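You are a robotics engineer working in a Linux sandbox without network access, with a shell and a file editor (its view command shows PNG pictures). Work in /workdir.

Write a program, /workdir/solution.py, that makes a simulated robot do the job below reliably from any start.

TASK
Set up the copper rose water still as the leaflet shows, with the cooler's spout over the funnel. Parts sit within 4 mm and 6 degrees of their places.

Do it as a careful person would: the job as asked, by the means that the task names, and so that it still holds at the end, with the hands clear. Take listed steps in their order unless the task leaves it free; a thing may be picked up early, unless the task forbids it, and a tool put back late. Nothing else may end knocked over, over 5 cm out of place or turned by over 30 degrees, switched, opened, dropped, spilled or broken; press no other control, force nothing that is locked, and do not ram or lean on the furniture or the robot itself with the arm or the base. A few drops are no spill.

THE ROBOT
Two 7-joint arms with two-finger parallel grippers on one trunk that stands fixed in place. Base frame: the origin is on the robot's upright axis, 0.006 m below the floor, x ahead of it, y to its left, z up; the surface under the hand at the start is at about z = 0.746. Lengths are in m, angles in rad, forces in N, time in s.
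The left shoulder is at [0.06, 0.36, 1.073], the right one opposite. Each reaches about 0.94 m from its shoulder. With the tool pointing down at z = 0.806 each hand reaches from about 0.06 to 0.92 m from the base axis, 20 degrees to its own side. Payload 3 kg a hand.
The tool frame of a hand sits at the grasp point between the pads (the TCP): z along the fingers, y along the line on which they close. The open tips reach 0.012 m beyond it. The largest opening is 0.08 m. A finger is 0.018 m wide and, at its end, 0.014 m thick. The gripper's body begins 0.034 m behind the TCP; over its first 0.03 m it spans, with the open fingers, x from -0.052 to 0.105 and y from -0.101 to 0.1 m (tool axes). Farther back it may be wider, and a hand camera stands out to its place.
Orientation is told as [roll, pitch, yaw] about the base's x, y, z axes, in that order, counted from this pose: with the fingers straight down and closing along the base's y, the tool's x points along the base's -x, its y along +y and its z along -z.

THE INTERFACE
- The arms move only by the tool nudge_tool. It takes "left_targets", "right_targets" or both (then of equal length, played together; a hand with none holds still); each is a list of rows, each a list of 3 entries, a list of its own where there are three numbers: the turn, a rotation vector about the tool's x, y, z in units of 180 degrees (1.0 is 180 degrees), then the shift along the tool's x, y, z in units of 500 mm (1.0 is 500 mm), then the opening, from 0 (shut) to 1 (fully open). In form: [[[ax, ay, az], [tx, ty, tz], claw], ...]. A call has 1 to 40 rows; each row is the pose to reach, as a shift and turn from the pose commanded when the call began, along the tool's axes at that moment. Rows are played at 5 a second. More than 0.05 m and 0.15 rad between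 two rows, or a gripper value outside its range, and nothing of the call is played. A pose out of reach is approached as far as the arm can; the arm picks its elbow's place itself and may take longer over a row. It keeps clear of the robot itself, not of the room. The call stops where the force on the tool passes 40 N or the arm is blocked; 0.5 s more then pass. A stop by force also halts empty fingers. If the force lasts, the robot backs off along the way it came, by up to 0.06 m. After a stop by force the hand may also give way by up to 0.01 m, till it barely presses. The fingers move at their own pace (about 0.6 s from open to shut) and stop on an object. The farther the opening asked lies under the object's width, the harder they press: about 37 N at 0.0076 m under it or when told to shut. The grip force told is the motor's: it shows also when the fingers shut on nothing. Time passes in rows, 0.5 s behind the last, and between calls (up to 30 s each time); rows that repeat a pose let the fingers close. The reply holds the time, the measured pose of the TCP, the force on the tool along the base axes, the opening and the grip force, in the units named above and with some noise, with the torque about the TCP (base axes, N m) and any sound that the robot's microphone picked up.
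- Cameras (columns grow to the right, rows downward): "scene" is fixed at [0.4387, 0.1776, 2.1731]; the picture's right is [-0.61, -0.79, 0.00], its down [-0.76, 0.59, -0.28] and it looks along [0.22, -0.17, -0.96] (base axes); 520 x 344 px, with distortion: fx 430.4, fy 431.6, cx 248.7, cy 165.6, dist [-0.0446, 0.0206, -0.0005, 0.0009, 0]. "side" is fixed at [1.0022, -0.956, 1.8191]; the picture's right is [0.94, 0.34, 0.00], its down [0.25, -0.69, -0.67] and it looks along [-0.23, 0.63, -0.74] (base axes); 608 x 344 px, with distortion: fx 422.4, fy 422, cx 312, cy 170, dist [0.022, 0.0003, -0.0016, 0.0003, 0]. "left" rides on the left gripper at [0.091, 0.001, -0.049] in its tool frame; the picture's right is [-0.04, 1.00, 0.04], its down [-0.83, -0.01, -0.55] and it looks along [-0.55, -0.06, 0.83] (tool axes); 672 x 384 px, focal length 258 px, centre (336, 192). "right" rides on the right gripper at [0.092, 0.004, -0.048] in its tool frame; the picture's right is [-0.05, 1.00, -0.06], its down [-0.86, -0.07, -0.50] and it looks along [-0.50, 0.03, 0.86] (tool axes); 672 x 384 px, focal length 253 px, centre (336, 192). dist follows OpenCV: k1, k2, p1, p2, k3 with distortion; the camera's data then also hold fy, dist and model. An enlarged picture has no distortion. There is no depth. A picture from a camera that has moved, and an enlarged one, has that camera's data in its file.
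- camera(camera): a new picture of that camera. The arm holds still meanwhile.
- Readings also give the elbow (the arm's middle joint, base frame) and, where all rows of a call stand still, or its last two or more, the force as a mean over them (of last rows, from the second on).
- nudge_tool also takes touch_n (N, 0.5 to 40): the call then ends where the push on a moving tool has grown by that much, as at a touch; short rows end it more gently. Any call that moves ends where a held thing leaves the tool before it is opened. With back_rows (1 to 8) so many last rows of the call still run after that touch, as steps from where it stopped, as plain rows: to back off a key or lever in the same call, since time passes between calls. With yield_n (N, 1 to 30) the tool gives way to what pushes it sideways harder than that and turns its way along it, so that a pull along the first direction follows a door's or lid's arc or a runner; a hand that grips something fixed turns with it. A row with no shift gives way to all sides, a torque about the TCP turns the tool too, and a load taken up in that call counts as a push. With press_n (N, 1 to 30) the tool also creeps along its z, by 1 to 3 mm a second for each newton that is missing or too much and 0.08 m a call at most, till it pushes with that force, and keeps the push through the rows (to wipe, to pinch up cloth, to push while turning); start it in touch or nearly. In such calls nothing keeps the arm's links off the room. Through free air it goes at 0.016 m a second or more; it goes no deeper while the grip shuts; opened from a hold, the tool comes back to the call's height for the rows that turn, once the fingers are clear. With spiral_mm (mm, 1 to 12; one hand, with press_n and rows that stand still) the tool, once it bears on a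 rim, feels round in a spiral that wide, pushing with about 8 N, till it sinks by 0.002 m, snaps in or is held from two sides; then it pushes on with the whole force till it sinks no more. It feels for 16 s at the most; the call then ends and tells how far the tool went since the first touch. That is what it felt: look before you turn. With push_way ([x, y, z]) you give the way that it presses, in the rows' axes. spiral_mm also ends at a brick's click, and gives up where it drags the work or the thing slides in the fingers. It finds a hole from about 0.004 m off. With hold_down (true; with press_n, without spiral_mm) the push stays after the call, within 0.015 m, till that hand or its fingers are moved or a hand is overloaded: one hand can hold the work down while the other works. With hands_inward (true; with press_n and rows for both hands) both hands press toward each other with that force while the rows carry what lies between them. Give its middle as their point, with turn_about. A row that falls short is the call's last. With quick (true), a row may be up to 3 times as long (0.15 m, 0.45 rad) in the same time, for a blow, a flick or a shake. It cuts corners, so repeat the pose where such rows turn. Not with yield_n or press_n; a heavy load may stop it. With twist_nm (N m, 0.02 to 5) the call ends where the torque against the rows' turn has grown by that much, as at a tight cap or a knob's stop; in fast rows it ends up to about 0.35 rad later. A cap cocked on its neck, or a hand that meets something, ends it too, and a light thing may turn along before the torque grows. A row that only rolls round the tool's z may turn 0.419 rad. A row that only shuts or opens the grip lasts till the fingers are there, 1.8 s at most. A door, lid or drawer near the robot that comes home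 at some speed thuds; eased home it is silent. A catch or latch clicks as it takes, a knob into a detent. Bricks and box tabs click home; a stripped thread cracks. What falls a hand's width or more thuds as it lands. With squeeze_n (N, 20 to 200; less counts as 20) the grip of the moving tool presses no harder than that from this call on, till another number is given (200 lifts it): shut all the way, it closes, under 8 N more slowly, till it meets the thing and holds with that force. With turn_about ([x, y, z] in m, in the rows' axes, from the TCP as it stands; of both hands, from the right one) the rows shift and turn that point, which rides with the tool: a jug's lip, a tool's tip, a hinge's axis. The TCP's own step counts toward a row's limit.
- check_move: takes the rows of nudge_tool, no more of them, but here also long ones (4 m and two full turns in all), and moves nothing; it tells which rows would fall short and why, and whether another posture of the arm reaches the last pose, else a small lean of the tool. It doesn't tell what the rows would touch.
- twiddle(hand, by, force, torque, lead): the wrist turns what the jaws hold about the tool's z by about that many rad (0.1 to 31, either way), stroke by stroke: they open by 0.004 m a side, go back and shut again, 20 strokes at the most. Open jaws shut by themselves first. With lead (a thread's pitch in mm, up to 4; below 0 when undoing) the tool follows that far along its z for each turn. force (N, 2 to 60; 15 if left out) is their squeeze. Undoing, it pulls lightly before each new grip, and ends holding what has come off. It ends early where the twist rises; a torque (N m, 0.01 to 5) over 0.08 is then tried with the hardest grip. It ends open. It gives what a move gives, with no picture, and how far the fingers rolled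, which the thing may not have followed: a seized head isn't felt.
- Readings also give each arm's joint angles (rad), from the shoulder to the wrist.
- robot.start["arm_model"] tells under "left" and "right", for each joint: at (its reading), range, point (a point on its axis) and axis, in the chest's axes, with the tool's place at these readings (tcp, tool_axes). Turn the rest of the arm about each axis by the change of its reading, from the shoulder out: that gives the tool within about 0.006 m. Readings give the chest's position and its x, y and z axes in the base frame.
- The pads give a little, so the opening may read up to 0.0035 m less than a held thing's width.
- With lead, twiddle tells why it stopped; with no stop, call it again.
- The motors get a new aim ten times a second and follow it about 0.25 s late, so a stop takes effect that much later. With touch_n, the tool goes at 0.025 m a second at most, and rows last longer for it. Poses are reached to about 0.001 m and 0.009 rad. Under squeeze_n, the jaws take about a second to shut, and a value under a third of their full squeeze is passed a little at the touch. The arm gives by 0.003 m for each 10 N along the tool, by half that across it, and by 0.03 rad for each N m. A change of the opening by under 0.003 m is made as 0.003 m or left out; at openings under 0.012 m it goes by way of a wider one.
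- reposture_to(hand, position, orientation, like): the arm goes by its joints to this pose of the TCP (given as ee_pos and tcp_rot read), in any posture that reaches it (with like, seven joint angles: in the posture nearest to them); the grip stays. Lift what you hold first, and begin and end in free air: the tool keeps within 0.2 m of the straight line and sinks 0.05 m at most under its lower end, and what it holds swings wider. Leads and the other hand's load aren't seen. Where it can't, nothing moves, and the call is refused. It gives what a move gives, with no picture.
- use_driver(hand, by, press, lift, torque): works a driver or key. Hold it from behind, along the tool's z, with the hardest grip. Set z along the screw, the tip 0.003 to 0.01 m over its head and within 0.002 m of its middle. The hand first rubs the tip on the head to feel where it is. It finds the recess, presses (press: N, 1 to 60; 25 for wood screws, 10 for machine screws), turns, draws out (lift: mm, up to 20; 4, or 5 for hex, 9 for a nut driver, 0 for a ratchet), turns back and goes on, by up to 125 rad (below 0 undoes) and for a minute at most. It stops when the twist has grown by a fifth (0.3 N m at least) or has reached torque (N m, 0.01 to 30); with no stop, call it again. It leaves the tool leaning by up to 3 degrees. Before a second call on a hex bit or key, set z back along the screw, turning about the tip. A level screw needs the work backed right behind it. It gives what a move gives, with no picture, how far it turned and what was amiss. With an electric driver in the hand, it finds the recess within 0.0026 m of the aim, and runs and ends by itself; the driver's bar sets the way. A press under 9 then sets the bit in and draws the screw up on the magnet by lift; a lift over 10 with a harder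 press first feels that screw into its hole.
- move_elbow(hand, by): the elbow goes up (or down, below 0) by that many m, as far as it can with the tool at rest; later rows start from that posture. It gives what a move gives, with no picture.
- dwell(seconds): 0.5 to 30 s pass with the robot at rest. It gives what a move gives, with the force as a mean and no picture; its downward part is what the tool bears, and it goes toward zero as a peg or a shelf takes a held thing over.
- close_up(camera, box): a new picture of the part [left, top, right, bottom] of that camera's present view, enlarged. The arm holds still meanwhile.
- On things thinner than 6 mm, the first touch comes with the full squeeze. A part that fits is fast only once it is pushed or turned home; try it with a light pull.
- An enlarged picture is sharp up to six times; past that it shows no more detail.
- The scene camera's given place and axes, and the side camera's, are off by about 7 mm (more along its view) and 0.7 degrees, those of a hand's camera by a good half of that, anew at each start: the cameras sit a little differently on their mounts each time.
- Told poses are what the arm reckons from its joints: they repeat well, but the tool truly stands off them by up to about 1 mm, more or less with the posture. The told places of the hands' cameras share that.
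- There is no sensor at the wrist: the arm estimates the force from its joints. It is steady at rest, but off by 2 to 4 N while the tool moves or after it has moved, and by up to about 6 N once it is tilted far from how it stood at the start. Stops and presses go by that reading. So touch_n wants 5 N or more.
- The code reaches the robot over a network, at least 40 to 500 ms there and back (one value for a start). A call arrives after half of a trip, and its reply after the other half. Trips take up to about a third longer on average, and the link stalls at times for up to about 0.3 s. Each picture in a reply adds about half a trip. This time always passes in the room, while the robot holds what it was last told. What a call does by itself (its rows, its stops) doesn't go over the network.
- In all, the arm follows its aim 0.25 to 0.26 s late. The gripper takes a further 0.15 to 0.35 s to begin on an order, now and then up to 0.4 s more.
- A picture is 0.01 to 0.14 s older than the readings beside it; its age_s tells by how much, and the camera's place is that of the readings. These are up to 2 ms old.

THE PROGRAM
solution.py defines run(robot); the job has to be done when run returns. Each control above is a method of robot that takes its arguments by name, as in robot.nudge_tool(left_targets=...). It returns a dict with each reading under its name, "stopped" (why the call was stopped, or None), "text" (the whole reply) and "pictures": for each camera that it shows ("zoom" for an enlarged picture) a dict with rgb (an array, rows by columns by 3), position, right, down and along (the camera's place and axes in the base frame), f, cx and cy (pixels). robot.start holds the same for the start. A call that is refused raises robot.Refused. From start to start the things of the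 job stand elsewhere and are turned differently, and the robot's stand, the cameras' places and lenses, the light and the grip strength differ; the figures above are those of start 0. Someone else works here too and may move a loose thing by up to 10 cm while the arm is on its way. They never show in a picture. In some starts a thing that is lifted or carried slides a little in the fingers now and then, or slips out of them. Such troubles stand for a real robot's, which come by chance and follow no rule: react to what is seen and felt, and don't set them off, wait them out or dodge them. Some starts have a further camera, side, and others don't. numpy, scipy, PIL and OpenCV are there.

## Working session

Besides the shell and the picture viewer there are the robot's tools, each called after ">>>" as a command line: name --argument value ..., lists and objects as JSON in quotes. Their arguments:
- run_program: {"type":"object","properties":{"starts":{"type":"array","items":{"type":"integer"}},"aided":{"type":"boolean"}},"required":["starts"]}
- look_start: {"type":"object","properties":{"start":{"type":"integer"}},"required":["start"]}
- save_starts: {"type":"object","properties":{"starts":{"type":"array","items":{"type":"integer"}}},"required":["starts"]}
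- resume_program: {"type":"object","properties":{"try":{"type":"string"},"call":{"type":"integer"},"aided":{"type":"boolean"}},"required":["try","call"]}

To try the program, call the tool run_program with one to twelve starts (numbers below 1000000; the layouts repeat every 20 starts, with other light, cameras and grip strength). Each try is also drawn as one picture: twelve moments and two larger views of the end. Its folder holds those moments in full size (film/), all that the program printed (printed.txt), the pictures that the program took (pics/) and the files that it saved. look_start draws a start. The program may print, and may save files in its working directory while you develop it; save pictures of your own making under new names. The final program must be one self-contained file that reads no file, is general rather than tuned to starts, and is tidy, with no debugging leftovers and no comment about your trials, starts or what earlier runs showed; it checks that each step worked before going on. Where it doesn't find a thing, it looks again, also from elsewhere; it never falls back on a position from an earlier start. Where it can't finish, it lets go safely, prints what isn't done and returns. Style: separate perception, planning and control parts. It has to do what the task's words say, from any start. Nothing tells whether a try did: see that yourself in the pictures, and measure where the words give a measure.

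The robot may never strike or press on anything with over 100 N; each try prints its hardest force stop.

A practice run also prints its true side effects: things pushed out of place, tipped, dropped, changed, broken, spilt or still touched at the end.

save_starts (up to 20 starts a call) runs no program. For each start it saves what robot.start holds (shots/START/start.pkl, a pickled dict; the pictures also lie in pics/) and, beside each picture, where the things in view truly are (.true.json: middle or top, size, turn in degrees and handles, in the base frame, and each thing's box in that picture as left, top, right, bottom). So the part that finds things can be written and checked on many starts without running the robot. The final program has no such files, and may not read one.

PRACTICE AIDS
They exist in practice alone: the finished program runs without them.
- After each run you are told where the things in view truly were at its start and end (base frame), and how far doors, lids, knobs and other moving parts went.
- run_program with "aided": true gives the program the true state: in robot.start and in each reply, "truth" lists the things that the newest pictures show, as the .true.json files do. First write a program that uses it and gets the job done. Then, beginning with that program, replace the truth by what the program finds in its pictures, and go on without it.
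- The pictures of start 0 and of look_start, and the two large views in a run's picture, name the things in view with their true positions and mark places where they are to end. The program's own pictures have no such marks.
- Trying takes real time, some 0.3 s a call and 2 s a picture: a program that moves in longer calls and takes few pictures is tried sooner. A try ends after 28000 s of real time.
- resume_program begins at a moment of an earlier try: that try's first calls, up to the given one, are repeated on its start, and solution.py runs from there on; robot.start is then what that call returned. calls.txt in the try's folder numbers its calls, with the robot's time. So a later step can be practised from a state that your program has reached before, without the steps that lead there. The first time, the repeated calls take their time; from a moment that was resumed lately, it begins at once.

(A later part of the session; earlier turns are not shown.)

```bash
cd /workdir && cat src/60_plan.py
```

```text
# ======================================================================================
# Planning: grips and ways
# ======================================================================================


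def openings(hold, scale):
    """The jaws' opening to come to the part, on it, and to let it go."""
    width = hold.width * MM * scale
    if hold.from_inside:
        width -= 2 * FINGERTIP_THICKNESS
        return width - hold.gape * MM, width, width - hold.play * MM
    return min(width + hold.gape * MM, FULL_OPENING), width, width + hold.play * MM


def raised(poses, height):
    poses = poses.copy()
    poses[..., 2, 3] += height
    return poses


def vantage(point, tool, distance):
    """The tool pose, turned as the given one, whose camera sees the point past the fingers."""
    pose = tool.copy()
    pose[:3, 3] = point - tool[:3, :3] @ (CAMERA + distance * unit(np.array([-0.4, 0, 1])))
    return pose


def likenesses(shape):
    """Turns about the shape's axis after which it looks the same."""
    return np.array([frame(yaw=yaw) for yaw in np.arange(0, 6.28, shape.period or 10 * DEG)])


@dataclass(frozen=True)
class Transfer:
    """One hand takes a step's part to a spot or, with no spot, to its place."""
    step: Step
    spot: np.ndarray = None
    cost: float = np.inf
    side: str = None
    hold: Hold = None
    grip: np.ndarray = None     # the tool's pose in the part's frame
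    release: np.ndarray = None  # the tool's pose where it lets go
    sliding: tuple = ()  # the things that slide along over the table, if nothing is lifted


def cheapest(transfers):
    return min(transfers, key=lambda transfer: transfer.cost)


class Planner:
    USUAL_COST = 4.0
    ROOM = 0.02
    EASY_REACH = 0.927
    LONGEST_SLIDE = 0.041

    def __init__(self, scene, linkages):
        self.scene, self.linkages = scene, linkages

    def gaps(self, side, poses, width, obstacles, load=None):
        """For each obstacle and tool pose, how far the arm and its load stay clear."""
        balls = hand_balls(width)
        if load is not None:
            balls = np.vstack([balls, np.insert(load.filling, 3, 4 * MM, axis=1)])
        forearm, radii = self.linkages[side].forearm_balls(poses)
        centres = np.einsum("nij,kj->nki", poses[:, :3, :3], balls[:, :3]) + poses[:, None, :3, 3]
        centres, radii = np.hstack([centres, forearm]), np.hstack([balls[:, 3], radii])
        other_arm = [Body(PARKED_ARM, frame(parking(other))) for other in SIDES if other != side]
        gaps = []
        for body in (*obstacles, *other_arm):
            gap = norm(centres - body.middle) - body.shape.radius * body.scale
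            near = gap - radii < 2 * self.ROOM
            if near.any():
                gap[near] = body.distance(centres[near])
            gaps.append((gap - radii).min(1))
        return np.array(gaps)

    def costs(self, side, poses, width, obstacles, rise):
        """How awkward it is to come straight down to each tool pose; inf if impossible."""
        linkage = self.linkages[side]
        reach = np.minimum(linkage.spare_reach(poses), linkage.spare_reach(raised(poses, rise)))
        turn, lean = linkage.spare_turn(poses), angle_between(poses[:, :3, 2], -UP)
        camera_low = poses[:, 2, 0] < 0
        costs = (ramp(reach, 0.03, 0) ** 2 + 0.5 * ramp(turn, 0.3, 0) + 0.1 * (1 + poses[:, 0, 0])
                 + (lean / (30 * DEG)) ** 2 * np.where(camera_low, 1.0, 0.5))
        too_steep = (lean > np.where(camera_low, 56, 80) * DEG) | (abs(poses[:, 2, 1]) > 0.3)
        costs[(reach < 0) | (turn < 0) | too_steep] = np.inf
        for height in (0, 0.03):
            possible = np.isfinite(costs)
            gaps = self.gaps(side, raised(poses[possible], height), width, obstacles)
            costs[possible] += np.where(gaps > 0, 1.5 * ramp(gaps, self.ROOM, 0) ** 2, np.inf).sum(0)
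        return costs

    def _grips(self, hold, pose, pitches):
        """Tool poses in the frame of a part at the pose, for each pitch (rows) and place (columns).

        A thin part that lies is gripped with the very tips, which stay off the table.
        """
        pitch = np.array(pitches)[:, None]
        corner = (abs(np.cos(pitch)) + abs(np.sin(pitch))) * 9 * MM
        back = np.sign(pitch) * (corner - 4 * MM) * (hold.width < 15 and tilt_of(pose) > 65 * DEG)
        x, y, yaw = np.transpose(hold.places * np.array([MM * self.scene.scale] * 2 + [DEG]))
        values = np.broadcast_arrays(x + back * np.cos(yaw), y + back * np.sin(yaw),
                                     hold.lowest * MM * self.scene.scale + corner, 0, pitch, yaw)
        grips = tool_poses(np.stack(values, -1).reshape(-1, 6)) @ frame(-PAD_MIDDLE * UP)
        return grips.reshape(len(pitch), -1, 4, 4)

    def _grip_costs(self, side, step, hold, grips, pose, placing=False):
        """The cost of each grip on the part when it is at the pose."""
        wide, _, released = openings(hold, self.scene.scale)
        pose = raised(pose, placing * step.fall * MM)
        loose = [other.name for other in self.scene.undone]
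        obstacles = [replace(body, margin=2.5 * MM * (name in loose))
                     for name, body in self.scene.bodies.items() if name != step.name]
        obstacles.append(Body(step.shape, pose, self.scene.scale))
        costs = self.costs(side, pose @ grips.reshape(-1, 4, 4), released if placing else wide,
                           obstacles, step.depth * MM + 0.01 if placing else 0.05)
        return costs.reshape(grips.shape[:-2])

    @staticmethod
    def _blindness(step, grips):
        """A cost for grips with which an end of the part is out of the camera's view."""
        ahead = inverse(grips)[..., 0, :] @ np.insert(step.shape.filling[:10], 3, 1, axis=1).T
        return 2 * ramp(ahead.max(-1), 0.065, 0.095)

    def _best_move(self, step, start, spot=None):
        """The best transfer of the part from a pose to a spot, else to its place."""
        end = self.scene.goal(step) if spot is None else spot
        steepest = 54 + 6 * round(tilt_of(start) / (6 * DEG))
        moves = [Transfer(step, spot)]
        for hold, side in itertools.product(step.holds, SIDES):
            grips = self._grips(hold, start, np.arange(-steepest, steepest + 1, 6) * DEG)
            taking = self._grip_costs(side, step, hold, grips, start) + self._blindness(step, grips)
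            if not step.shape.period:
                taking[taking > taking.min(1, keepdims=True)] = np.inf
            grips, taking = grips[np.isfinite(taking)], taking[np.isfinite(taking)]
            if len(grips):
                releases = likenesses(step.shape) @ grips[:, None]
                costs = taking[:, None] + self._grip_costs(side, step, hold, releases, end, spot is None)
                i, j = np.unravel_index(costs.argmin(), costs.shape)
                moves.append(Transfer(step, spot, costs[i, j] + hold.cost, side, hold, grips[i],
                                      end @ releases[i, j]))
        return cheapest(moves)

    def _by_way_of(self, step, start, stops):
        """The best transfer to the part's place, or to one of the stops (spot, cost from there on)."""
        moves = [self._best_move(step, start)]
        for spot, onward in stops:
            if onward < moves[0].cost:
                move = self._best_move(step, start, spot)
                moves.append(replace(move, cost=move.cost + onward))
        return cheapest(moves)

    def _standing_stops(self, step):
        if np.isinf(step.standing_cost):
            return []
        pitch = min(tilt_of(self.scene.bodies[step.name].pose), 60 * DEG)
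        return [(spot, step.standing_cost + self._best_move(step, spot).cost)
                for spot in self.free_spots(step, pitch=pitch)]

    def _move_or_regrip(self, step):
        """The transfer to the part's place, or else to where it can be gripped anew."""
        start = self.scene.bodies[step.name].pose
        plan = self._best_move(step, start)
        if plan.cost < step.standing_cost + self.USUAL_COST:
            return plan
        if np.isinf(self._best_move(step, start, start).cost):
            return plan
        standing = self._standing_stops(step)
        plan = self._by_way_of(step, start, standing)
        if np.isinf(plan.cost) and tilt_of(start) > 45 * DEG and len(step.shape.lies):
            lying = [(spot, self._by_way_of(step, spot, standing).cost) for spot in self._lying_spots(step)]
            plan = self._by_way_of(step, start, lying)
        return plan

    def _cost_among(self, step, bodies):
        """What the step would cost if the things stood as given."""
        return Planner(replace(self.scene, bodies=bodies), self.linkages)._move_or_regrip(step).cost

    def _clearing_moves(self, step):
        """Transfers that take a neighbour out of the way."""
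        bodies = self.scene.bodies
        for other in STEPS:
            if (other.name in bodies and other.name not in (step.name, *self.scene.installed, *RACKED)
                    and norm(bodies[other.name].origin - bodies[step.name].origin) < 0.2):
                onward = self._cost_among(step, {n: b for n, b in bodies.items() if n != other.name})
                for spot in self.free_spots(other, away_from=step.name) if np.isfinite(onward) else ():
                    move = self._best_move(other, bodies[other.name].pose, spot)
                    yield replace(move, cost=move.cost + onward + other.standing_cost)

    def _slides(self, names):
        """Small motions over the table that keep the first named body clear of all the rest."""
        body = self.scene.bodies[names[0]]
        ends = body.outer(np.linspace(body.shape.low, body.shape.high, 5)[1:4] * [1, 0, 0])
        points = body.outer(grid(*np.linspace(body.shape.low, body.shape.high, 9).T))
        obstacles = self.scene.without("table", *names)
        for shift, yaw in itertools.product(spread_over(0.04, 0.01), np.arange(-24, 25, 6) * DEG):
            motion = frame(body.middle + shift, yaw) @ frame(-body.middle)
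            length = norm(carry(motion, ends) - ends).max()
            if length < self.LONGEST_SLIDE and all(
                    other.distance(carry(motion, points)).min() > 0.012 for other in obstacles):
                yield motion, length

    def _rack_moves(self, step):
        """Slides of the pipe with its rack, after which the hand can lean the other way."""
        names, pipe = ("pipe rack", "pipe"), self.scene.bodies["pipe"]
        nearest = {}
        for motion, _ in sorted(self._slides(names), key=lambda slide: -carry(slide[0], pipe.middle)[0]):
            nearest[round(yaw_of(motion), 3)] = motion
        for motion in nearest.values():
            onward = self._cost_among(step, {**self.scene.bodies, **self.scene.moved(names, motion)})
            move = self._best_move(step, pipe.pose, motion @ pipe.pose)
            yield replace(move, cost=move.cost + onward + self.USUAL_COST, sliding=names)

    def _removal(self, step):
        """The transfer that takes a part off the still again."""
        start, home = self.scene.bodies[step.name].pose, self.scene.homes.get(step.name)
        spots = self.free_spots(step) if home is None or step.name not in RACKED else [home]
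        return cheapest([Transfer(step), *(self._best_move(step, start, spot) for spot in spots)])

    def transfer(self, step):
        """The next move toward getting the step done."""
        burdens = list(self.scene.resting_on(step.name))
        if burdens:
            return self._removal(burdens[-1])
        plan = self._move_or_regrip(step)
        if np.isinf(plan.cost):
            step = replace(step, holds=[replace(hold, gape=7, play=min(hold.play, 6)) for hold in step.holds])
            plan = self._move_or_regrip(step)
        if np.isinf(plan.cost):
            racked = step.name == "pipe" and self.scene.bodies["pipe"].upright
            plan = cheapest([plan, *self._clearing_moves(step), *(self._rack_moves(step) if racked else ())])
        return plan

    def place_for_board(self):
        """The board's pose, or a near one with its far seats within reach if they aren't."""
        shoulders = np.array([[linkage.shoulder] for linkage in self.linkages.values()])
        steps = [step for step in STEPS if step.name in self.scene.bodies]
        starts, seats = (np.array([scene.bodies[step.name].outer((step.holds[0].lowest + 10) * MM * UP)
                                   for step in steps]) for scene in (self.scene, self.scene.finished()))
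        able = (norm(starts - shoulders) < self.EASY_REACH) | [step.name not in RACKED for step in steps]
        able |= ~able.any(0)

        def farthest(motion):
            return np.where(able, norm(carry(motion, seats) - shoulders), np.inf).min(0).max()

        slides = [(np.eye(4), 0)]
        if farthest(np.eye(4)) > self.EASY_REACH:
            slides += self._slides(["board"])
        motion, _ = min(slides, key=lambda slide: farthest(slide[0]) + 0.3 * slide[1])
        return motion @ self.scene.bodies["board"].pose

    def board_move(self, spot):
        """A slide of the board by the collar that has farthest to go; None if there's no more to do."""
        board = self.scene.bodies["board"]

        def way_left(hold):
            collar = np.array([hold.places[0][0], 0, 0]) * MM
            return norm(board.at(spot).outer(collar) - board.outer(collar))

        for hold in sorted(BOARD_STEP.holds, key=way_left, reverse=True):
            if way_left(hold) > 5 * MM:
                move = self._best_move(replace(BOARD_STEP, holds=[hold]), board.pose, spot)
                if np.isfinite(move.cost):
                    return replace(move, sliding=("board",))
        return None

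    def free_spots(self, step, tilt=0.0, pitch=0.0, away_from=None):
        """Poses of the part on bare table, at that tilt, with room for a grip at that pitch."""
        table, part = self.scene.bodies["table"], self.scene.standing(step.shape).tipped(tilt)
        others = self.scene.without("table", step.name)
        places = table.outer(grid(np.arange(0.06 if tilt else 0.05, 0.34, 0.02),
                                  np.arange(-0.52, 0.53, 0.02), [0])) * (1 - UP)
        if away_from:
            places = places[norm((places - self.scene.bodies[away_from].origin)[:, :2]) > 0.22]
        spots = np.array([displaced(copy.pose, place - part.middle * (1 - UP))
                          for copy in turned_copies(part, 45 * DEG) for place in places])
        points = np.einsum("nij,kj->nki", spots[:, :3, :3], part.scale * step.shape.filling[:30])
        room = np.min([body.distance(points + spots[:, None, :3, 3]).min(1) for body in others], 0)
        spots, room = spots[room > 0.015], room[room > 0.015]
        hold = step.holds[0]
        tools = spots[:, None] @ self._grips(hold, part.pose, [pitch])[0, ::3]
        costs = np.array([self.costs(side, tools.reshape(-1, 4, 4), openings(hold, part.scale)[0], others,
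                                     0.05).reshape(tools.shape[:2]).min(1) for side in SIDES])
        costs += 2 * ramp(room, 0.06, 0)
        chosen = []
        for cost in (costs.mean(0), costs.mean(0), *costs, *costs):
            for spot in chosen:
                alike = angle_between(spots[:, :3, 0], spot[:3, 0]) < 60 * DEG
                cost[alike & (norm(spots[:, :3, 3] - spot[:3, 3]) < 0.1)] = np.inf
            if np.isfinite(cost).any():
                chosen.append(spots[cost.argmin()])
        return chosen

    def _lying_spots(self, step):
        """Where to lay a part down anew; the pipe may lie with its socket at the table's edge."""
        tilt = step.shape.lies[0]
        if step.shape.period:
            tilt = np.copysign(tilt, self.scene.bodies[step.name].pose[2, 1])
        spots = self.free_spots(step, tilt, abs(tilt) - 50 * DEG)
        if step.name == "pipe":
            table, others = self.scene.bodies["table"], self.scene.without("table", "pipe")
            pipe = self.scene.standing(PIPE).tipped(tilt)
            pipe = pipe.turned((yaw_of(table.pose) - np.sign(tilt) * np.pi / 2) * UP)
            for along in np.arange(-0.45, 0.5, 0.05):
                pipe = pipe.shifted((table.outer([0.047, along, 0]) - pipe.middle) * (1 - UP))
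                if all(other.distance(pipe.filling).min() > 0.015 for other in others):
                    spots.append(pipe.pose)
        return spots

    def turn_to_place(self, transfer, load, goal):
        """The turn of the held part, of those that look alike, that is best to place it with."""
        turns = likenesses(transfer.step.shape)
        grips = turns @ inverse(load.pose)
        costs = self._grip_costs(transfer.side, transfer.step, transfer.hold, grips, goal, True)
        if np.isinf(costs.min()):
            raise Setback(f"the {transfer.step.name} can't be placed as it is held")
        return turns[np.argmin(costs + angle_between((goal @ grips)[:, :3, 1], transfer.release[:3, 1]))]

    def lift(self, part):
        """How far a part must rise to be well clear of what it stands in or by."""
        heights = np.arange(0, 0.1, 5 * MM)
        points = part.filling + heights[:, None, None] * UP
        room = np.min([body.distance(points).min(1) for body in self.scene.without()], 0)
        return heights[room < 4 * MM].max(initial=0) + 0.03

    def free_pose(self, side, pose, width, load=None):
        """The nearest tool pose, higher or closer in, at which the hand has room all round."""
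        shifts = grid(-np.arange(0, 0.13, 0.03), [0], np.arange(0, 0.25, 0.015))
        poses = self.linkages[side].within_reach(
            np.array([displaced(pose, shift) for shift in sorted(shifts, key=norm)]))
        room = self.gaps(side, poses, width, self.scene.without(), load).min(0)
        return poses[np.minimum(room, 0.7 * self.ROOM).argmax()]

    def way(self, side, start, goal, width, load=None):
        """Tool poses that lead from start to goal through free air; a load is carried low."""
        linkage, obstacles = self.linkages[side], self.scene.without()
        ends = self.gaps(side, np.array([start, goal]), width, obstacles, load)

        def lack(poses):
            """How much room each pose lacks; near the way's ends less will do."""
            need = np.min([gap[:, None] + 0.25 * norm(poses[:, :3, 3] - end[:3, 3]) - 8 * MM
                           for gap, end in zip(ends.T, (start, goal))], 0)
            gaps = self.gaps(side, poses, width, obstacles, load)
            return np.max(np.minimum(need, self.ROOM) - gaps, 0, initial=0)

        ways = []
        for bend in (0, -0.05, 0.05, -0.1, 0.1, -0.17, -0.25) if load else (0, -0.08, -0.16, -0.24):
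            poses = self._way_over(linkage, start, goal, bend, lack, low=load is not None)
            cost = self._risk(poses, load) if load else norm(np.diff(poses[:, :3, 3], axis=0)).sum()
            ways.append((lack(poses).max(), cost, poses))
        shortfall, _, poses = min(ways, key=lambda way: (max(way[0], 3 * MM), way[1]))
        if shortfall > self.ROOM / 2:
            raise Setback(f"the {side} hand has no free way")
        return poses

    @staticmethod
    def _way_over(linkage, start, goal, bend, lack, low):
        """The way that bends outward by so much and climbs wherever room is lacking."""
        first, last = linkage.values(start), linkage.values(goal)
        count = 2 + int(max((norm((last - first)[:2]) + abs(bend)) / 0.025, norm((last - first)[3:]) / 0.11))
        values = np.linspace(first, last, count)
        values[:, 0] = np.maximum(values[:, 0] + bend * np.sin(np.linspace(0, np.pi, count)),
                                  np.minimum(values[:, 0], 0.5))
        lower, higher = sorted([first[2], last[2]])
        values[1:-1, 2] = lower if low else np.maximum(values[1:-1, 2], min(higher, 1.1))
        tight = np.ones(count, bool)
        while tight.any() and values[tight, 2].min() < 1.3:
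            tight[tight] = lack(linkage.within_reach(tool_poses(values[tight]))) > 0
            values[tight, 2] += 0.015
        apart = np.maximum(abs(np.arange(count) - np.arange(count)[:, None]) - 1, 0)
        values[:, 2] = np.max(values[:, 2] - apart * (0.05 if low else 0.015), 1)
        return linkage.within_reach(linkage.line(start, *tool_poses(values), goal, step=0.03))

    def _risk(self, poses, load):
        """The way's length, weighted by how far the load could fall and by what it might hit."""
        path = poses[:, :3, :3] @ load.middle + poses[:, :3, 3]
        beneath = path * (1 - UP) + (self.scene.level + 5 * MM) * UP
        room = np.min([body.distance(beneath) for body in self.scene.without("table")], 0)
        from_edge = self.scene.bodies["table"].inner(beneath)[:, 0]
        harm = (path[:, 2] - self.scene.level) * (1 + 3 * ramp(room, 0.08, 0)) + ramp(from_edge, 0.1, 0)
        return harm[1:] @ norm(np.diff(path, axis=0))
```

```bash
cd /workdir && cat src/40_search.py src/50_scene.py
```

```text
# ======================================================================================
# Perception: searching for things
# ======================================================================================


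def count_edges(views, body, shifts, slack, others=()):
    """For each shift of the body, how many of its edge points show nearby, and how many should."""
    found, total = np.zeros(len(shifts)), np.zeros(len(shifts))
    step = norm(body.shape.high - body.shape.low) / 20
    for view in views:
        pixel = view.pixel_size(body.middle)
        if not view.shows(view.project(body.middle), -10 * step / pixel):
            continue
        points, _, normals, outline = view.trace(body, step, others)
        way = np.round(np.arctan2(normals[:, 1], normals[:, 0]) / np.pi * View.DIRECTIONS)
        rows, columns = view.lookup(shifts[:, None] + body.outer(points))
        response = view.response(int(2 ** np.clip(np.round(np.log2(slack / pixel)), 0, 3)))
        weight = view.unscreened[rows, columns] * np.where(outline, 1, 0.4)
        found += np.sum(weight * response[way.astype(int) % View.DIRECTIONS, rows, columns], 1)
        total += weight.sum(1)
    return found / 255, total


def edge_scores(views, body, shifts, slack, others=()):
    found, total = count_edges(views, body, shifts, slack, others)
    return found / (total + 10)


def ranked(views, bodies, shifts, slack, others=()):
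    """Each body at its best shift, with its score, the best first."""
    results = []
    for body in bodies:
        scores = edge_scores(views, body, shifts, slack, others)
        results.append((body.shifted(shifts[scores.argmax()]), scores.max()))
    return sorted(results, key=lambda result: -result[1])


def clarity_of(views, body, others=()):
    """The share of the body's edges that the pictures show just where it is."""
    return edge_scores(views, body, np.zeros((1, 3)), MM, others)[0]


def shows_turn(body):
    """Whether the body looks different when it is turned about the upright."""
    return bool(body.shape.period) or abs(body.pose[2, 2]) < 0.99


def turned_copies(body, step=10 * DEG):
    """The body in every turn about the upright through its middle that looks different."""
    period = body.shape.period if abs(body.pose[2, 2]) > 0.99 else 2 * np.pi
    return [body.turned(yaw * UP) for yaw in np.arange(0, max(period, step) - 1e-6, step)]


def fallen_copies(body):
    """A standing body in every way that it may come to rest."""
    return [copy for tilt in (0, *body.shape.lies) for copy in turned_copies(body.tipped(tilt))]


def levelled(body):
    """A round body, spun about its axis till its x axis is level; any other as it is."""
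    return body if body.shape.period else body.spun(np.arctan2(-body.pose[2, 0], body.pose[2, 1]))


def lug_evidence(views, body, others):
    """How many more edges show at the body's lugs than chance would put there."""
    found, total = count_edges(views, body.lugs, np.zeros((1, 3)), MM, (body, *others))
    return found[0] - 0.4 * total[0]


def find_spin(views, body, others):
    """The body, spun about its axis if the pictures clearly show its lugs elsewhere."""
    if not body.shape.lugs:
        return body
    copies = [body.spun(angle) for angle in np.arange(0, body.shape.period, 2.5 * DEG)]
    evidence = np.array([lug_evidence(views, copy, others) for copy in copies])
    return copies[evidence.argmax()] if evidence.max() > evidence[0] + 3 else body


def fit_freely(views, body, others):
    """Fits a body that may be well off in place and lean; also gives the share of it found."""
    for angle, slack in ((12 * DEG, 4 * MM), (6 * DEG, 2 * MM), (3 * DEG, MM)):
        shifts, best = grid(*[np.arange(-2, 3) * slack] * 3), 0
        turns = angle * np.vstack([np.zeros(3), np.eye(3), -np.eye(3)])
        for _ in range(4):
            body, score = ranked(views, map(body.turned, turns), shifts, slack, others)[0]
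            if score < best + 0.005:
                break
            best = score
    return fit_body(views, find_spin(views, body, others), [2 * MM] * 3, [0.03] * 3, 3 * MM, others)


def find_fallen(views, body, place, others):
    """A body that stands, lies or leans near the place, and the share of it found."""
    copies = [copy.shifted(place - copy.middle) for copy in fallen_copies(body)]
    guesses = []
    for guess, _ in ranked(views, copies, grid(*[np.arange(-5, 6) * 4 * MM] * 3), 4 * MM, others):
        if all(angle_between(guess.pose[:3, 2], other.pose[:3, 2]) > 25 * DEG for other in guesses):
            guesses.append(guess)
    fits = [fit_freely(views, guess, others) for guess in guesses[:4]]
    best = levelled(max(fits, key=lambda fit: fit[1])[0])
    fits.append(fit_freely(views, best.turned(np.pi * best.pose[:3, 0]), others))
    best, quality = max((fit for fit in fits if len(body.shape.lies) or fit[0].pose[2, 2] > 0),
                        key=lambda fit: fit[1])
    return levelled(best), quality


def find_in_hand(view, body, tool):
    """A held body that may have slid or swung between the pads, and the share of it found."""
    pivot = tool @ frame(PAD_MIDDLE * UP)
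    pivot = frame(pivot[:3, 3], np.arctan2(-tool[0, 1], tool[1, 1]))
    swings = [body.at(pivot @ displaced(np.eye(4), 0, (0, angle * DEG, 0)) @ inverse(pivot) @ body.pose)
              for angle in (0, -3, 3, -6, 6, -10, 10, -15, 15)]
    slides = grid(np.arange(-4, 5), [0], np.arange(-32, 6)) * MM @ pivot[:3, :3].T
    guesses = [guess for guess, _ in ranked([view], swings, slides, MM)[:2]]
    turn = (0.006, 0.02, 0.02 if shows_turn(body) else 0)
    fits = [fit_body([view], guess, (MM, MM, MM), turn, 2 * MM, pivot=pivot) for guess in (body, *guesses)]
    return max(fits, key=lambda fit: fit[1] + 0.02 * (fit is fits[0]))


def find_swivel(view, body, pivot):
    """A body that may have turned about the upright through the pivot."""
    turns = [body.at(frame(pivot, yaw * DEG) @ frame(-pivot) @ body.pose) for yaw in range(-28, 29)]
    return ranked([view], turns, spread_over(3 * MM, MM), 2 * MM)[0][0]


def find_table(views, height):
    guesses = [Body(TABLE, frame((0.52, -0.05, height), yaw * DEG)) for yaw in range(-16, 17, 2)]
    table = ranked(views, guesses, spread_over(0.18, 0.012), 10 * MM)[0][0]
    return fit_body(views, table, (0.01, 0.01, 0.005), (0, 0, 0.03), 20 * MM)


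def find_leaflet(views, table):
    lean = displaced(np.eye(4), 0, (0, -LEAFLET_LEAN, 0))
    guesses = [Body(LEAFLET, table.pose @ frame((0.45, 0, 0), yaw * DEG) @ lean, 1.1)
               for yaw in range(-21, 22, 3)]
    places = grid(np.arange(-0.13, 0.13, 0.006), np.arange(-0.3, 0.3, 0.04), [0])
    pose = ranked(views, guesses, places, 5 * MM)[0][0].pose
    guesses = [Body(LEAFLET, pose, scale) for scale in np.arange(0.95, 1.35, 0.03)]
    places = grid(np.arange(-0.012, 0.013, 0.004), np.arange(-0.08, 0.08, 0.004), [0])
    return ranked(views, guesses, places, 3 * MM)[0][0]


class Survey:
    """What wide views from several sides tell about the things on the table."""
    CELL, LAYER = 4 * MM, 8 * MM
    XS, YS = np.arange(0.38, 1.08, CELL), np.arange(-0.82, 0.76, CELL)
    COLOURS = ("warm", "brass", "blue", "dark", "red", "other")

    def __init__(self, views, table):
        self.views, self.table = views, table
        self.maps = [self._colour_map(view) for view in views]
        self._layers = {}

    def _colour_map(self, view):
        """How well each pixel fits each colour, taking the table's as neutral."""
        tones = np.log(view.smooth - 25) @ View.TONES
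        samples = view.lookup(self.table.outer(spread_over(1, 0.02) * [0.2, 0.58, 0] + [0.22, 0, 0]))
        tones -= np.median(tones[samples][view.unscreened[samples] > 0], 0)
        light, vivid = tones[..., 0], np.hypot(tones[..., 1], tones[..., 2])
        hue = np.arctan2(tones[..., 2], tones[..., 1]) / DEG
        warm = ramp(vivid, 0.15, 0.3) * ramp(abs(hue - 55), 55, 40)
        brass = warm * ramp(hue, 45, 58)
        blue = ramp(vivid, 0.2, 0.4) * ramp(abs(hue + 122), 45, 30)
        dark = ramp(light, -0.3, -0.55) * ramp(vivid, 0.5, 0.35)
        busy = ramp(view.response(4).max(0) / 255, 0.3, 0.7)
        other = busy * (1 - 0.5 * np.maximum(warm, blue))
        red = cv2.dilate(ramp(vivid, 0.4, 0.7) * ramp(abs(hue), 38, 28), np.ones((9, 9)))
        red = np.maximum(red, 0.7 * other)
        return np.dstack([warm, brass, blue, dark, red, other]).astype(np.float16)

    def layer(self, colour, height):
        """Over the table at one height: the share of the views that see the colour there."""
        level = int(max(height - self.table.origin[2], 0) / self.LAYER)
        if level not in self._layers:
            points = grid(self.XS, self.YS, [self.table.origin[2] + (level + 0.5) * self.LAYER])
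            votes, count = np.zeros((len(points), len(self.COLOURS)), np.float32), 0.3
            for view, colours in zip(self.views, self.maps):
                pixels = view.lookup(points)
                seen = view.unscreened[pixels][:, None]
                votes, count = votes + colours[pixels] * seen, count + seen
            self._layers[level] = np.float16(votes / count).T.reshape(-1, len(self.XS), len(self.YS))
        return self._layers[level][self.COLOURS.index(colour)].astype(np.float32)

    def _relief(self, others):
        """Over each cell, how high the others stand; beyond the table there is no room at all."""
        relief = np.full((len(self.XS), len(self.YS)), np.inf)
        for body in (self.table, *others):
            cells = (body.filling[:, 1::-1] - [self.YS[0], self.XS[0]]) / self.CELL
            cv2.fillConvexPoly(relief, cv2.convexHull(np.int32(cells + 0.5)),
                               np.percentile(body.filling[:, 2], 85))
        return relief

    def _likely_places(self, bodies, others, count, near):
        """Copies of the bodies where their colour is and the others are not."""
        relief, places = self._relief(others), []
        away = 0 if near is None else np.hypot(self.XS[:, None] - near[0], self.YS - near[1])
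        for body in bodies:
            points = body.filling[:60] - body.middle * (1 - UP)
            share = np.mean([np.roll(self.layer(body.shape.colour, point[2]) * (relief < point[2]),
                                     -np.round(0.9 * point[:2] / self.CELL).astype(int), (0, 1))
                             for point in points], 0) * (1 - 0.3 * ramp(away, 0.05, 0.3))
            for i, j in np.argwhere((share == cv2.dilate(share, np.ones((9, 9)))) & (share > 0.25)):
                places.append((share[i, j], body, np.array([self.XS[i], self.YS[j], 0])))
        chosen, taken = [], np.zeros((0, 3))
        for share, body, place in sorted(places, key=lambda place: -place[0]):
            if len(chosen) < count and np.sum(norm(taken - place) < 0.03) < min(count // 3, 25):
                chosen.append((body.shifted(place - body.middle * (1 - UP)), share))
                taken = np.vstack([taken, place])
        return chosen

    def leads(self, bodies, others, count, slack=3 * MM, near=None):
        """Copies of the bodies where colour and edges fit, with the colour's share; the best first."""
        results = []
        for guess, share in self._likely_places(bodies, others, count, near):
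            (guess, score), = ranked(self.views, [guess], spread_over(15 * MM, slack), slack)
            results.append((guess, share, score * share))
        return [result[:2] for result in sorted(results, key=lambda result: -result[2])]

    def find(self, body, others=(), slack=3 * MM):
        """The body at the place and turn on the table that fit it best, and its score."""
        copies, fits = turned_copies(body), []
        for guess, share in self.leads(copies, others, 12 + len(copies), slack)[:3]:
            turn = (0, 0, 0.1 * (len(copies) > 1))
            guess, _ = fit_body(self.views, guess, (0.005, 0.005, 0), turn, 2 * slack, others)
            fits.append((guess, share * clarity_of(self.views, guess, others)))
        body, score = max(fits, key=lambda fit: fit[1], default=(body, 0.0))
        return find_spin(self.views, body, others), score
# ======================================================================================
# Perception: where everything is
# ======================================================================================


@dataclass
class Scene:
    """The bodies on the table by name, and which of the parts are in place."""
    bodies: dict = field(default_factory=dict)
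    installed: list = field(default_factory=list)
    doubted: set = field(default_factory=set)
    homes: dict = field(default_factory=dict)      # the poses in which things were first found
    last_seen: dict = field(default_factory=dict)  # where things were before they went missing
    scale: float = 1.0
    level: float = 0.0

    FOUND = 0.33
    FIXTURES = ("table", "walls", "leaflet")

    def furnish(self, views, table, board):
        self.scale, self.level = board.scale, board.outer(BOARD.low)[2]
        table = table.at(displaced(table.pose, (self.level - table.origin[2]) * UP))
        self.bodies = {"table": table, "walls": Body(WALLS, table.pose), "board": board,
                       "leaflet": find_leaflet(views, table)}

    @property
    def undone(self):
        return [step for step in STEPS if step.name not in self.installed]

    def without(self, *names):
        return [body for name, body in self.bodies.items() if name not in names]

    def near(self, point, *but):
        """The things that stand near enough to hide some of what is at the point."""
        return [body for body in self.without(*but, *self.FIXTURES) if body.distance(point) < 0.16]

    def around(self, name):
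        return self.near(self.bodies[name].middle, name)

    def has_room_for(self, body):
        """Whether the body could be where it is, without being in another one."""
        overlap = np.min([other.distance(body.filling) for other in self.without()], 0) < -0.5 * MM
        return overlap.mean() < 0.3

    def standing(self, shape):
        return Body(shape, frame((0, 0, self.level - shape.low[2] * self.scale)), self.scale)

    def gone(self, views, share):
        """The things of which the views show less than that share of what they should."""
        names = []
        for name, body in self.bodies.items():
            if name not in self.FIXTURES:
                found, total = count_edges(views, body, spread_over(2 * MM, 2 * MM), 1.3 * MM,
                                           self.without(name, "table", "walls"))
                if total.min() > 20 + 5 * len(views) and found.max() < share * total.min():
                    names.append(name)
        return names

    def forget(self, name):
        if name in self.bodies:
            self.last_seen[name] = self.bodies.pop(name).middle
        self.installed = [other for other in self.installed if other != name]

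    def take_stock(self, survey):
        """Finds the racks and the parts, standing as they are laid out."""
        wanted = {step.name: step.shape for step in STEPS if step.name not in RACKED}
        wanted.update({**RACKS, "pipe rack": RACKED_PIPE})
        for name in sorted(wanted, key=lambda name: -np.prod(wanted[name].high - wanted[name].low)):
            self._find(survey, name, wanted[name])
        self._look_in_racks(survey.views)
        self.homes = {name: body.pose for name, body in self.bodies.items()}

    def update(self, survey):
        """Follows the board and the racks, and forgets the parts that are not where they were."""
        if "board" in self.gone(survey.views, 0.55):
            board = self.bodies["board"]
            turns = [board.turned(yaw * DEG * UP) for yaw in range(-30, 31, 2)]
            found = ranked(survey.views, turns, spread_over(0.1, 5 * MM), 5 * MM)[0][0]
            found, _ = fit_body(survey.views, found, (0.005, 0.005, 0), (0, 0, 0.03), 8 * MM)
            self.bodies.update(self.moved(["board", *self.installed], found.pose @ inverse(board.pose)))
        shifted = set(self.gone(survey.views, 0.5)) - {"board", *self.installed}
        for name in (shifted | self.doubted | set(self.gone(survey.views, 0.25))) - {"board"}:
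            self.forget(name)
        self.doubted.clear()
        for name in RACKS.keys() - self.bodies.keys():
            self._find(survey, name, RACKS[name])
            self._look_in_racks(survey.views)

    def leads(self, step, survey):
        """The places where a lost part may have come to rest, the likeliest first."""
        copies = [copy.shifted(rise * UP) for copy in fallen_copies(self.standing(step.shape))
                  for rise in (0, -BOARD.low[2] * self.scale)]
        leads = survey.leads(copies, self.without("table", "walls"), 300, near=self.last_seen.get(step.name))
        places = []
        for guess, _ in leads:
            if all(norm(guess.middle - place) > 0.04 for place in places):
                places.append(guess.middle)
        return places[:4]

    def _find(self, survey, name, shape):
        body, score = survey.find(self.standing(shape), self.without("table", "walls"))
        if score > self.FOUND:
            self.bodies[name] = body

    def _look_in_racks(self, views):
        if "pipe rack" in self.bodies:
            self.bodies["pipe rack"] = replace(self.bodies["pipe rack"], shape=PIPE_RACK)
        self._look_in_slots(views, "pipe rack", ["pipe"], PIPE, [(0, 0, 0)])
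        self._look_in_slots(views, "leg rack", LEGS, LEG, LEG_SLOTS)
        for step in STEPS:
            if step.name in RACK_SLOTS:
                slots = np.array([(1, 1, 1), (-1, 1, 1)]) * RACK_SLOTS[step.name]
                self._look_in_slots(views, "small parts rack", [step.name], step.shape, slots)

    def _look_in_slots(self, views, rack_name, names, shape, slots):
        if rack_name not in self.bodies:
            return
        rack = self.bodies[rack_name]
        guesses = [replace(rack, shape=shape, pose=rack.pose @ frame(np.array(slot) * MM * rack.scale))
                   for slot in slots]
        scored = ranked(views, guesses, spread_over(6 * MM, MM), MM, self.near(rack.middle))
        found = [body for body, score in scored if score > self.FOUND
                 and all(norm(other.origin - body.origin) > 0.02 for other in self.without(rack_name))]
        self.bodies.update(zip([name for name in names if name not in self.bodies], found))

    def refine(self, name, views, pivot=None, tilt=0.01):
        """Measures a thing anew in close views; tells whether it was seen."""
        body, others = self.bodies[name], self.around(name)
        pivot = frame(body.middle if pivot is None else pivot)
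        spread = (2 * MM, 2 * MM, 1.5 * MM), (tilt, tilt, 0.03 if shows_turn(body) else 0)
        guess = ranked(views, [body], spread_over(8 * MM, MM), MM, others)[0][0]
        starts = [guess] if norm(guess.origin - body.origin) < 2.5 * MM else [body, guess]
        body, quality = max((fit_body(views, find_spin(views, start, others), *spread, 3 * MM, others, pivot)
                             for start in starts), key=lambda fit: fit[1])
        if quality > SEEN:
            self.bodies[name] = body
        return quality > SEEN

    def resting_on(self, name):
        """The steps whose parts are in place on the named one or higher up, the topmost last."""
        names = {name}
        for step in STEPS:
            if step.name in self.installed and any(joint.host in names for joint in step.joints):
                names.add(step.name)
                yield step

    def hosts_ready(self, step):
        return all(joint.host in ("board", *self.installed) for joint in step.joints)

    def mouths(self, step):
        """Where the step's part first meets each of its hosts."""
        return [self.bodies[joint.host].outer((joint.on_host + step.depth * UP) * MM)
                for joint in step.joints]

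    def goal(self, step):
        """The pose in which the step's part belongs, going by where its hosts are."""
        on_hosts = np.array([self.bodies[joint.host].outer(np.array(joint.on_host) * MM)
                             for joint in step.joints])
        on_part = np.array([joint.on_part for joint in step.joints]) * MM * self.scale
        yaw = yaw_of(self.bodies["board"].pose)
        if len(step.joints) > 1:
            there, here = ((points - points.mean(0)) @ [1, 1j, 0] for points in (on_hosts, on_part))
            yaw = np.angle(there @ here.conj())
        return frame(on_hosts.mean(0), yaw) @ frame(-on_part.mean(0))

    def seated(self, step):
        """Whether the step's part is where it belongs."""
        part = self.bodies[step.name]
        turn = yaw_of(part.pose) - yaw_of(self.goal(step))
        twist = wrap(turn, step.shape.period) if step.shape.period else 0
        ideal = part.at(self.goal(step) @ frame(yaw=turn - twist))
        return norm(part.middle - ideal.middle) < 3 * MM and max(tilt_of(part.pose), abs(twist)) < 4 * DEG

    def finished(self):
        """The scene as it will be with every part in its place."""
        scene = replace(self, bodies=dict(self.bodies))
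        for step in STEPS:
            scene.bodies[step.name] = Body(step.shape, scene.goal(step), self.scale)
        return scene

    def moved(self, names, motion):
        """The named bodies after a common motion."""
        return {name: self.bodies[name].at(motion @ self.bodies[name].pose) for name in names}
```

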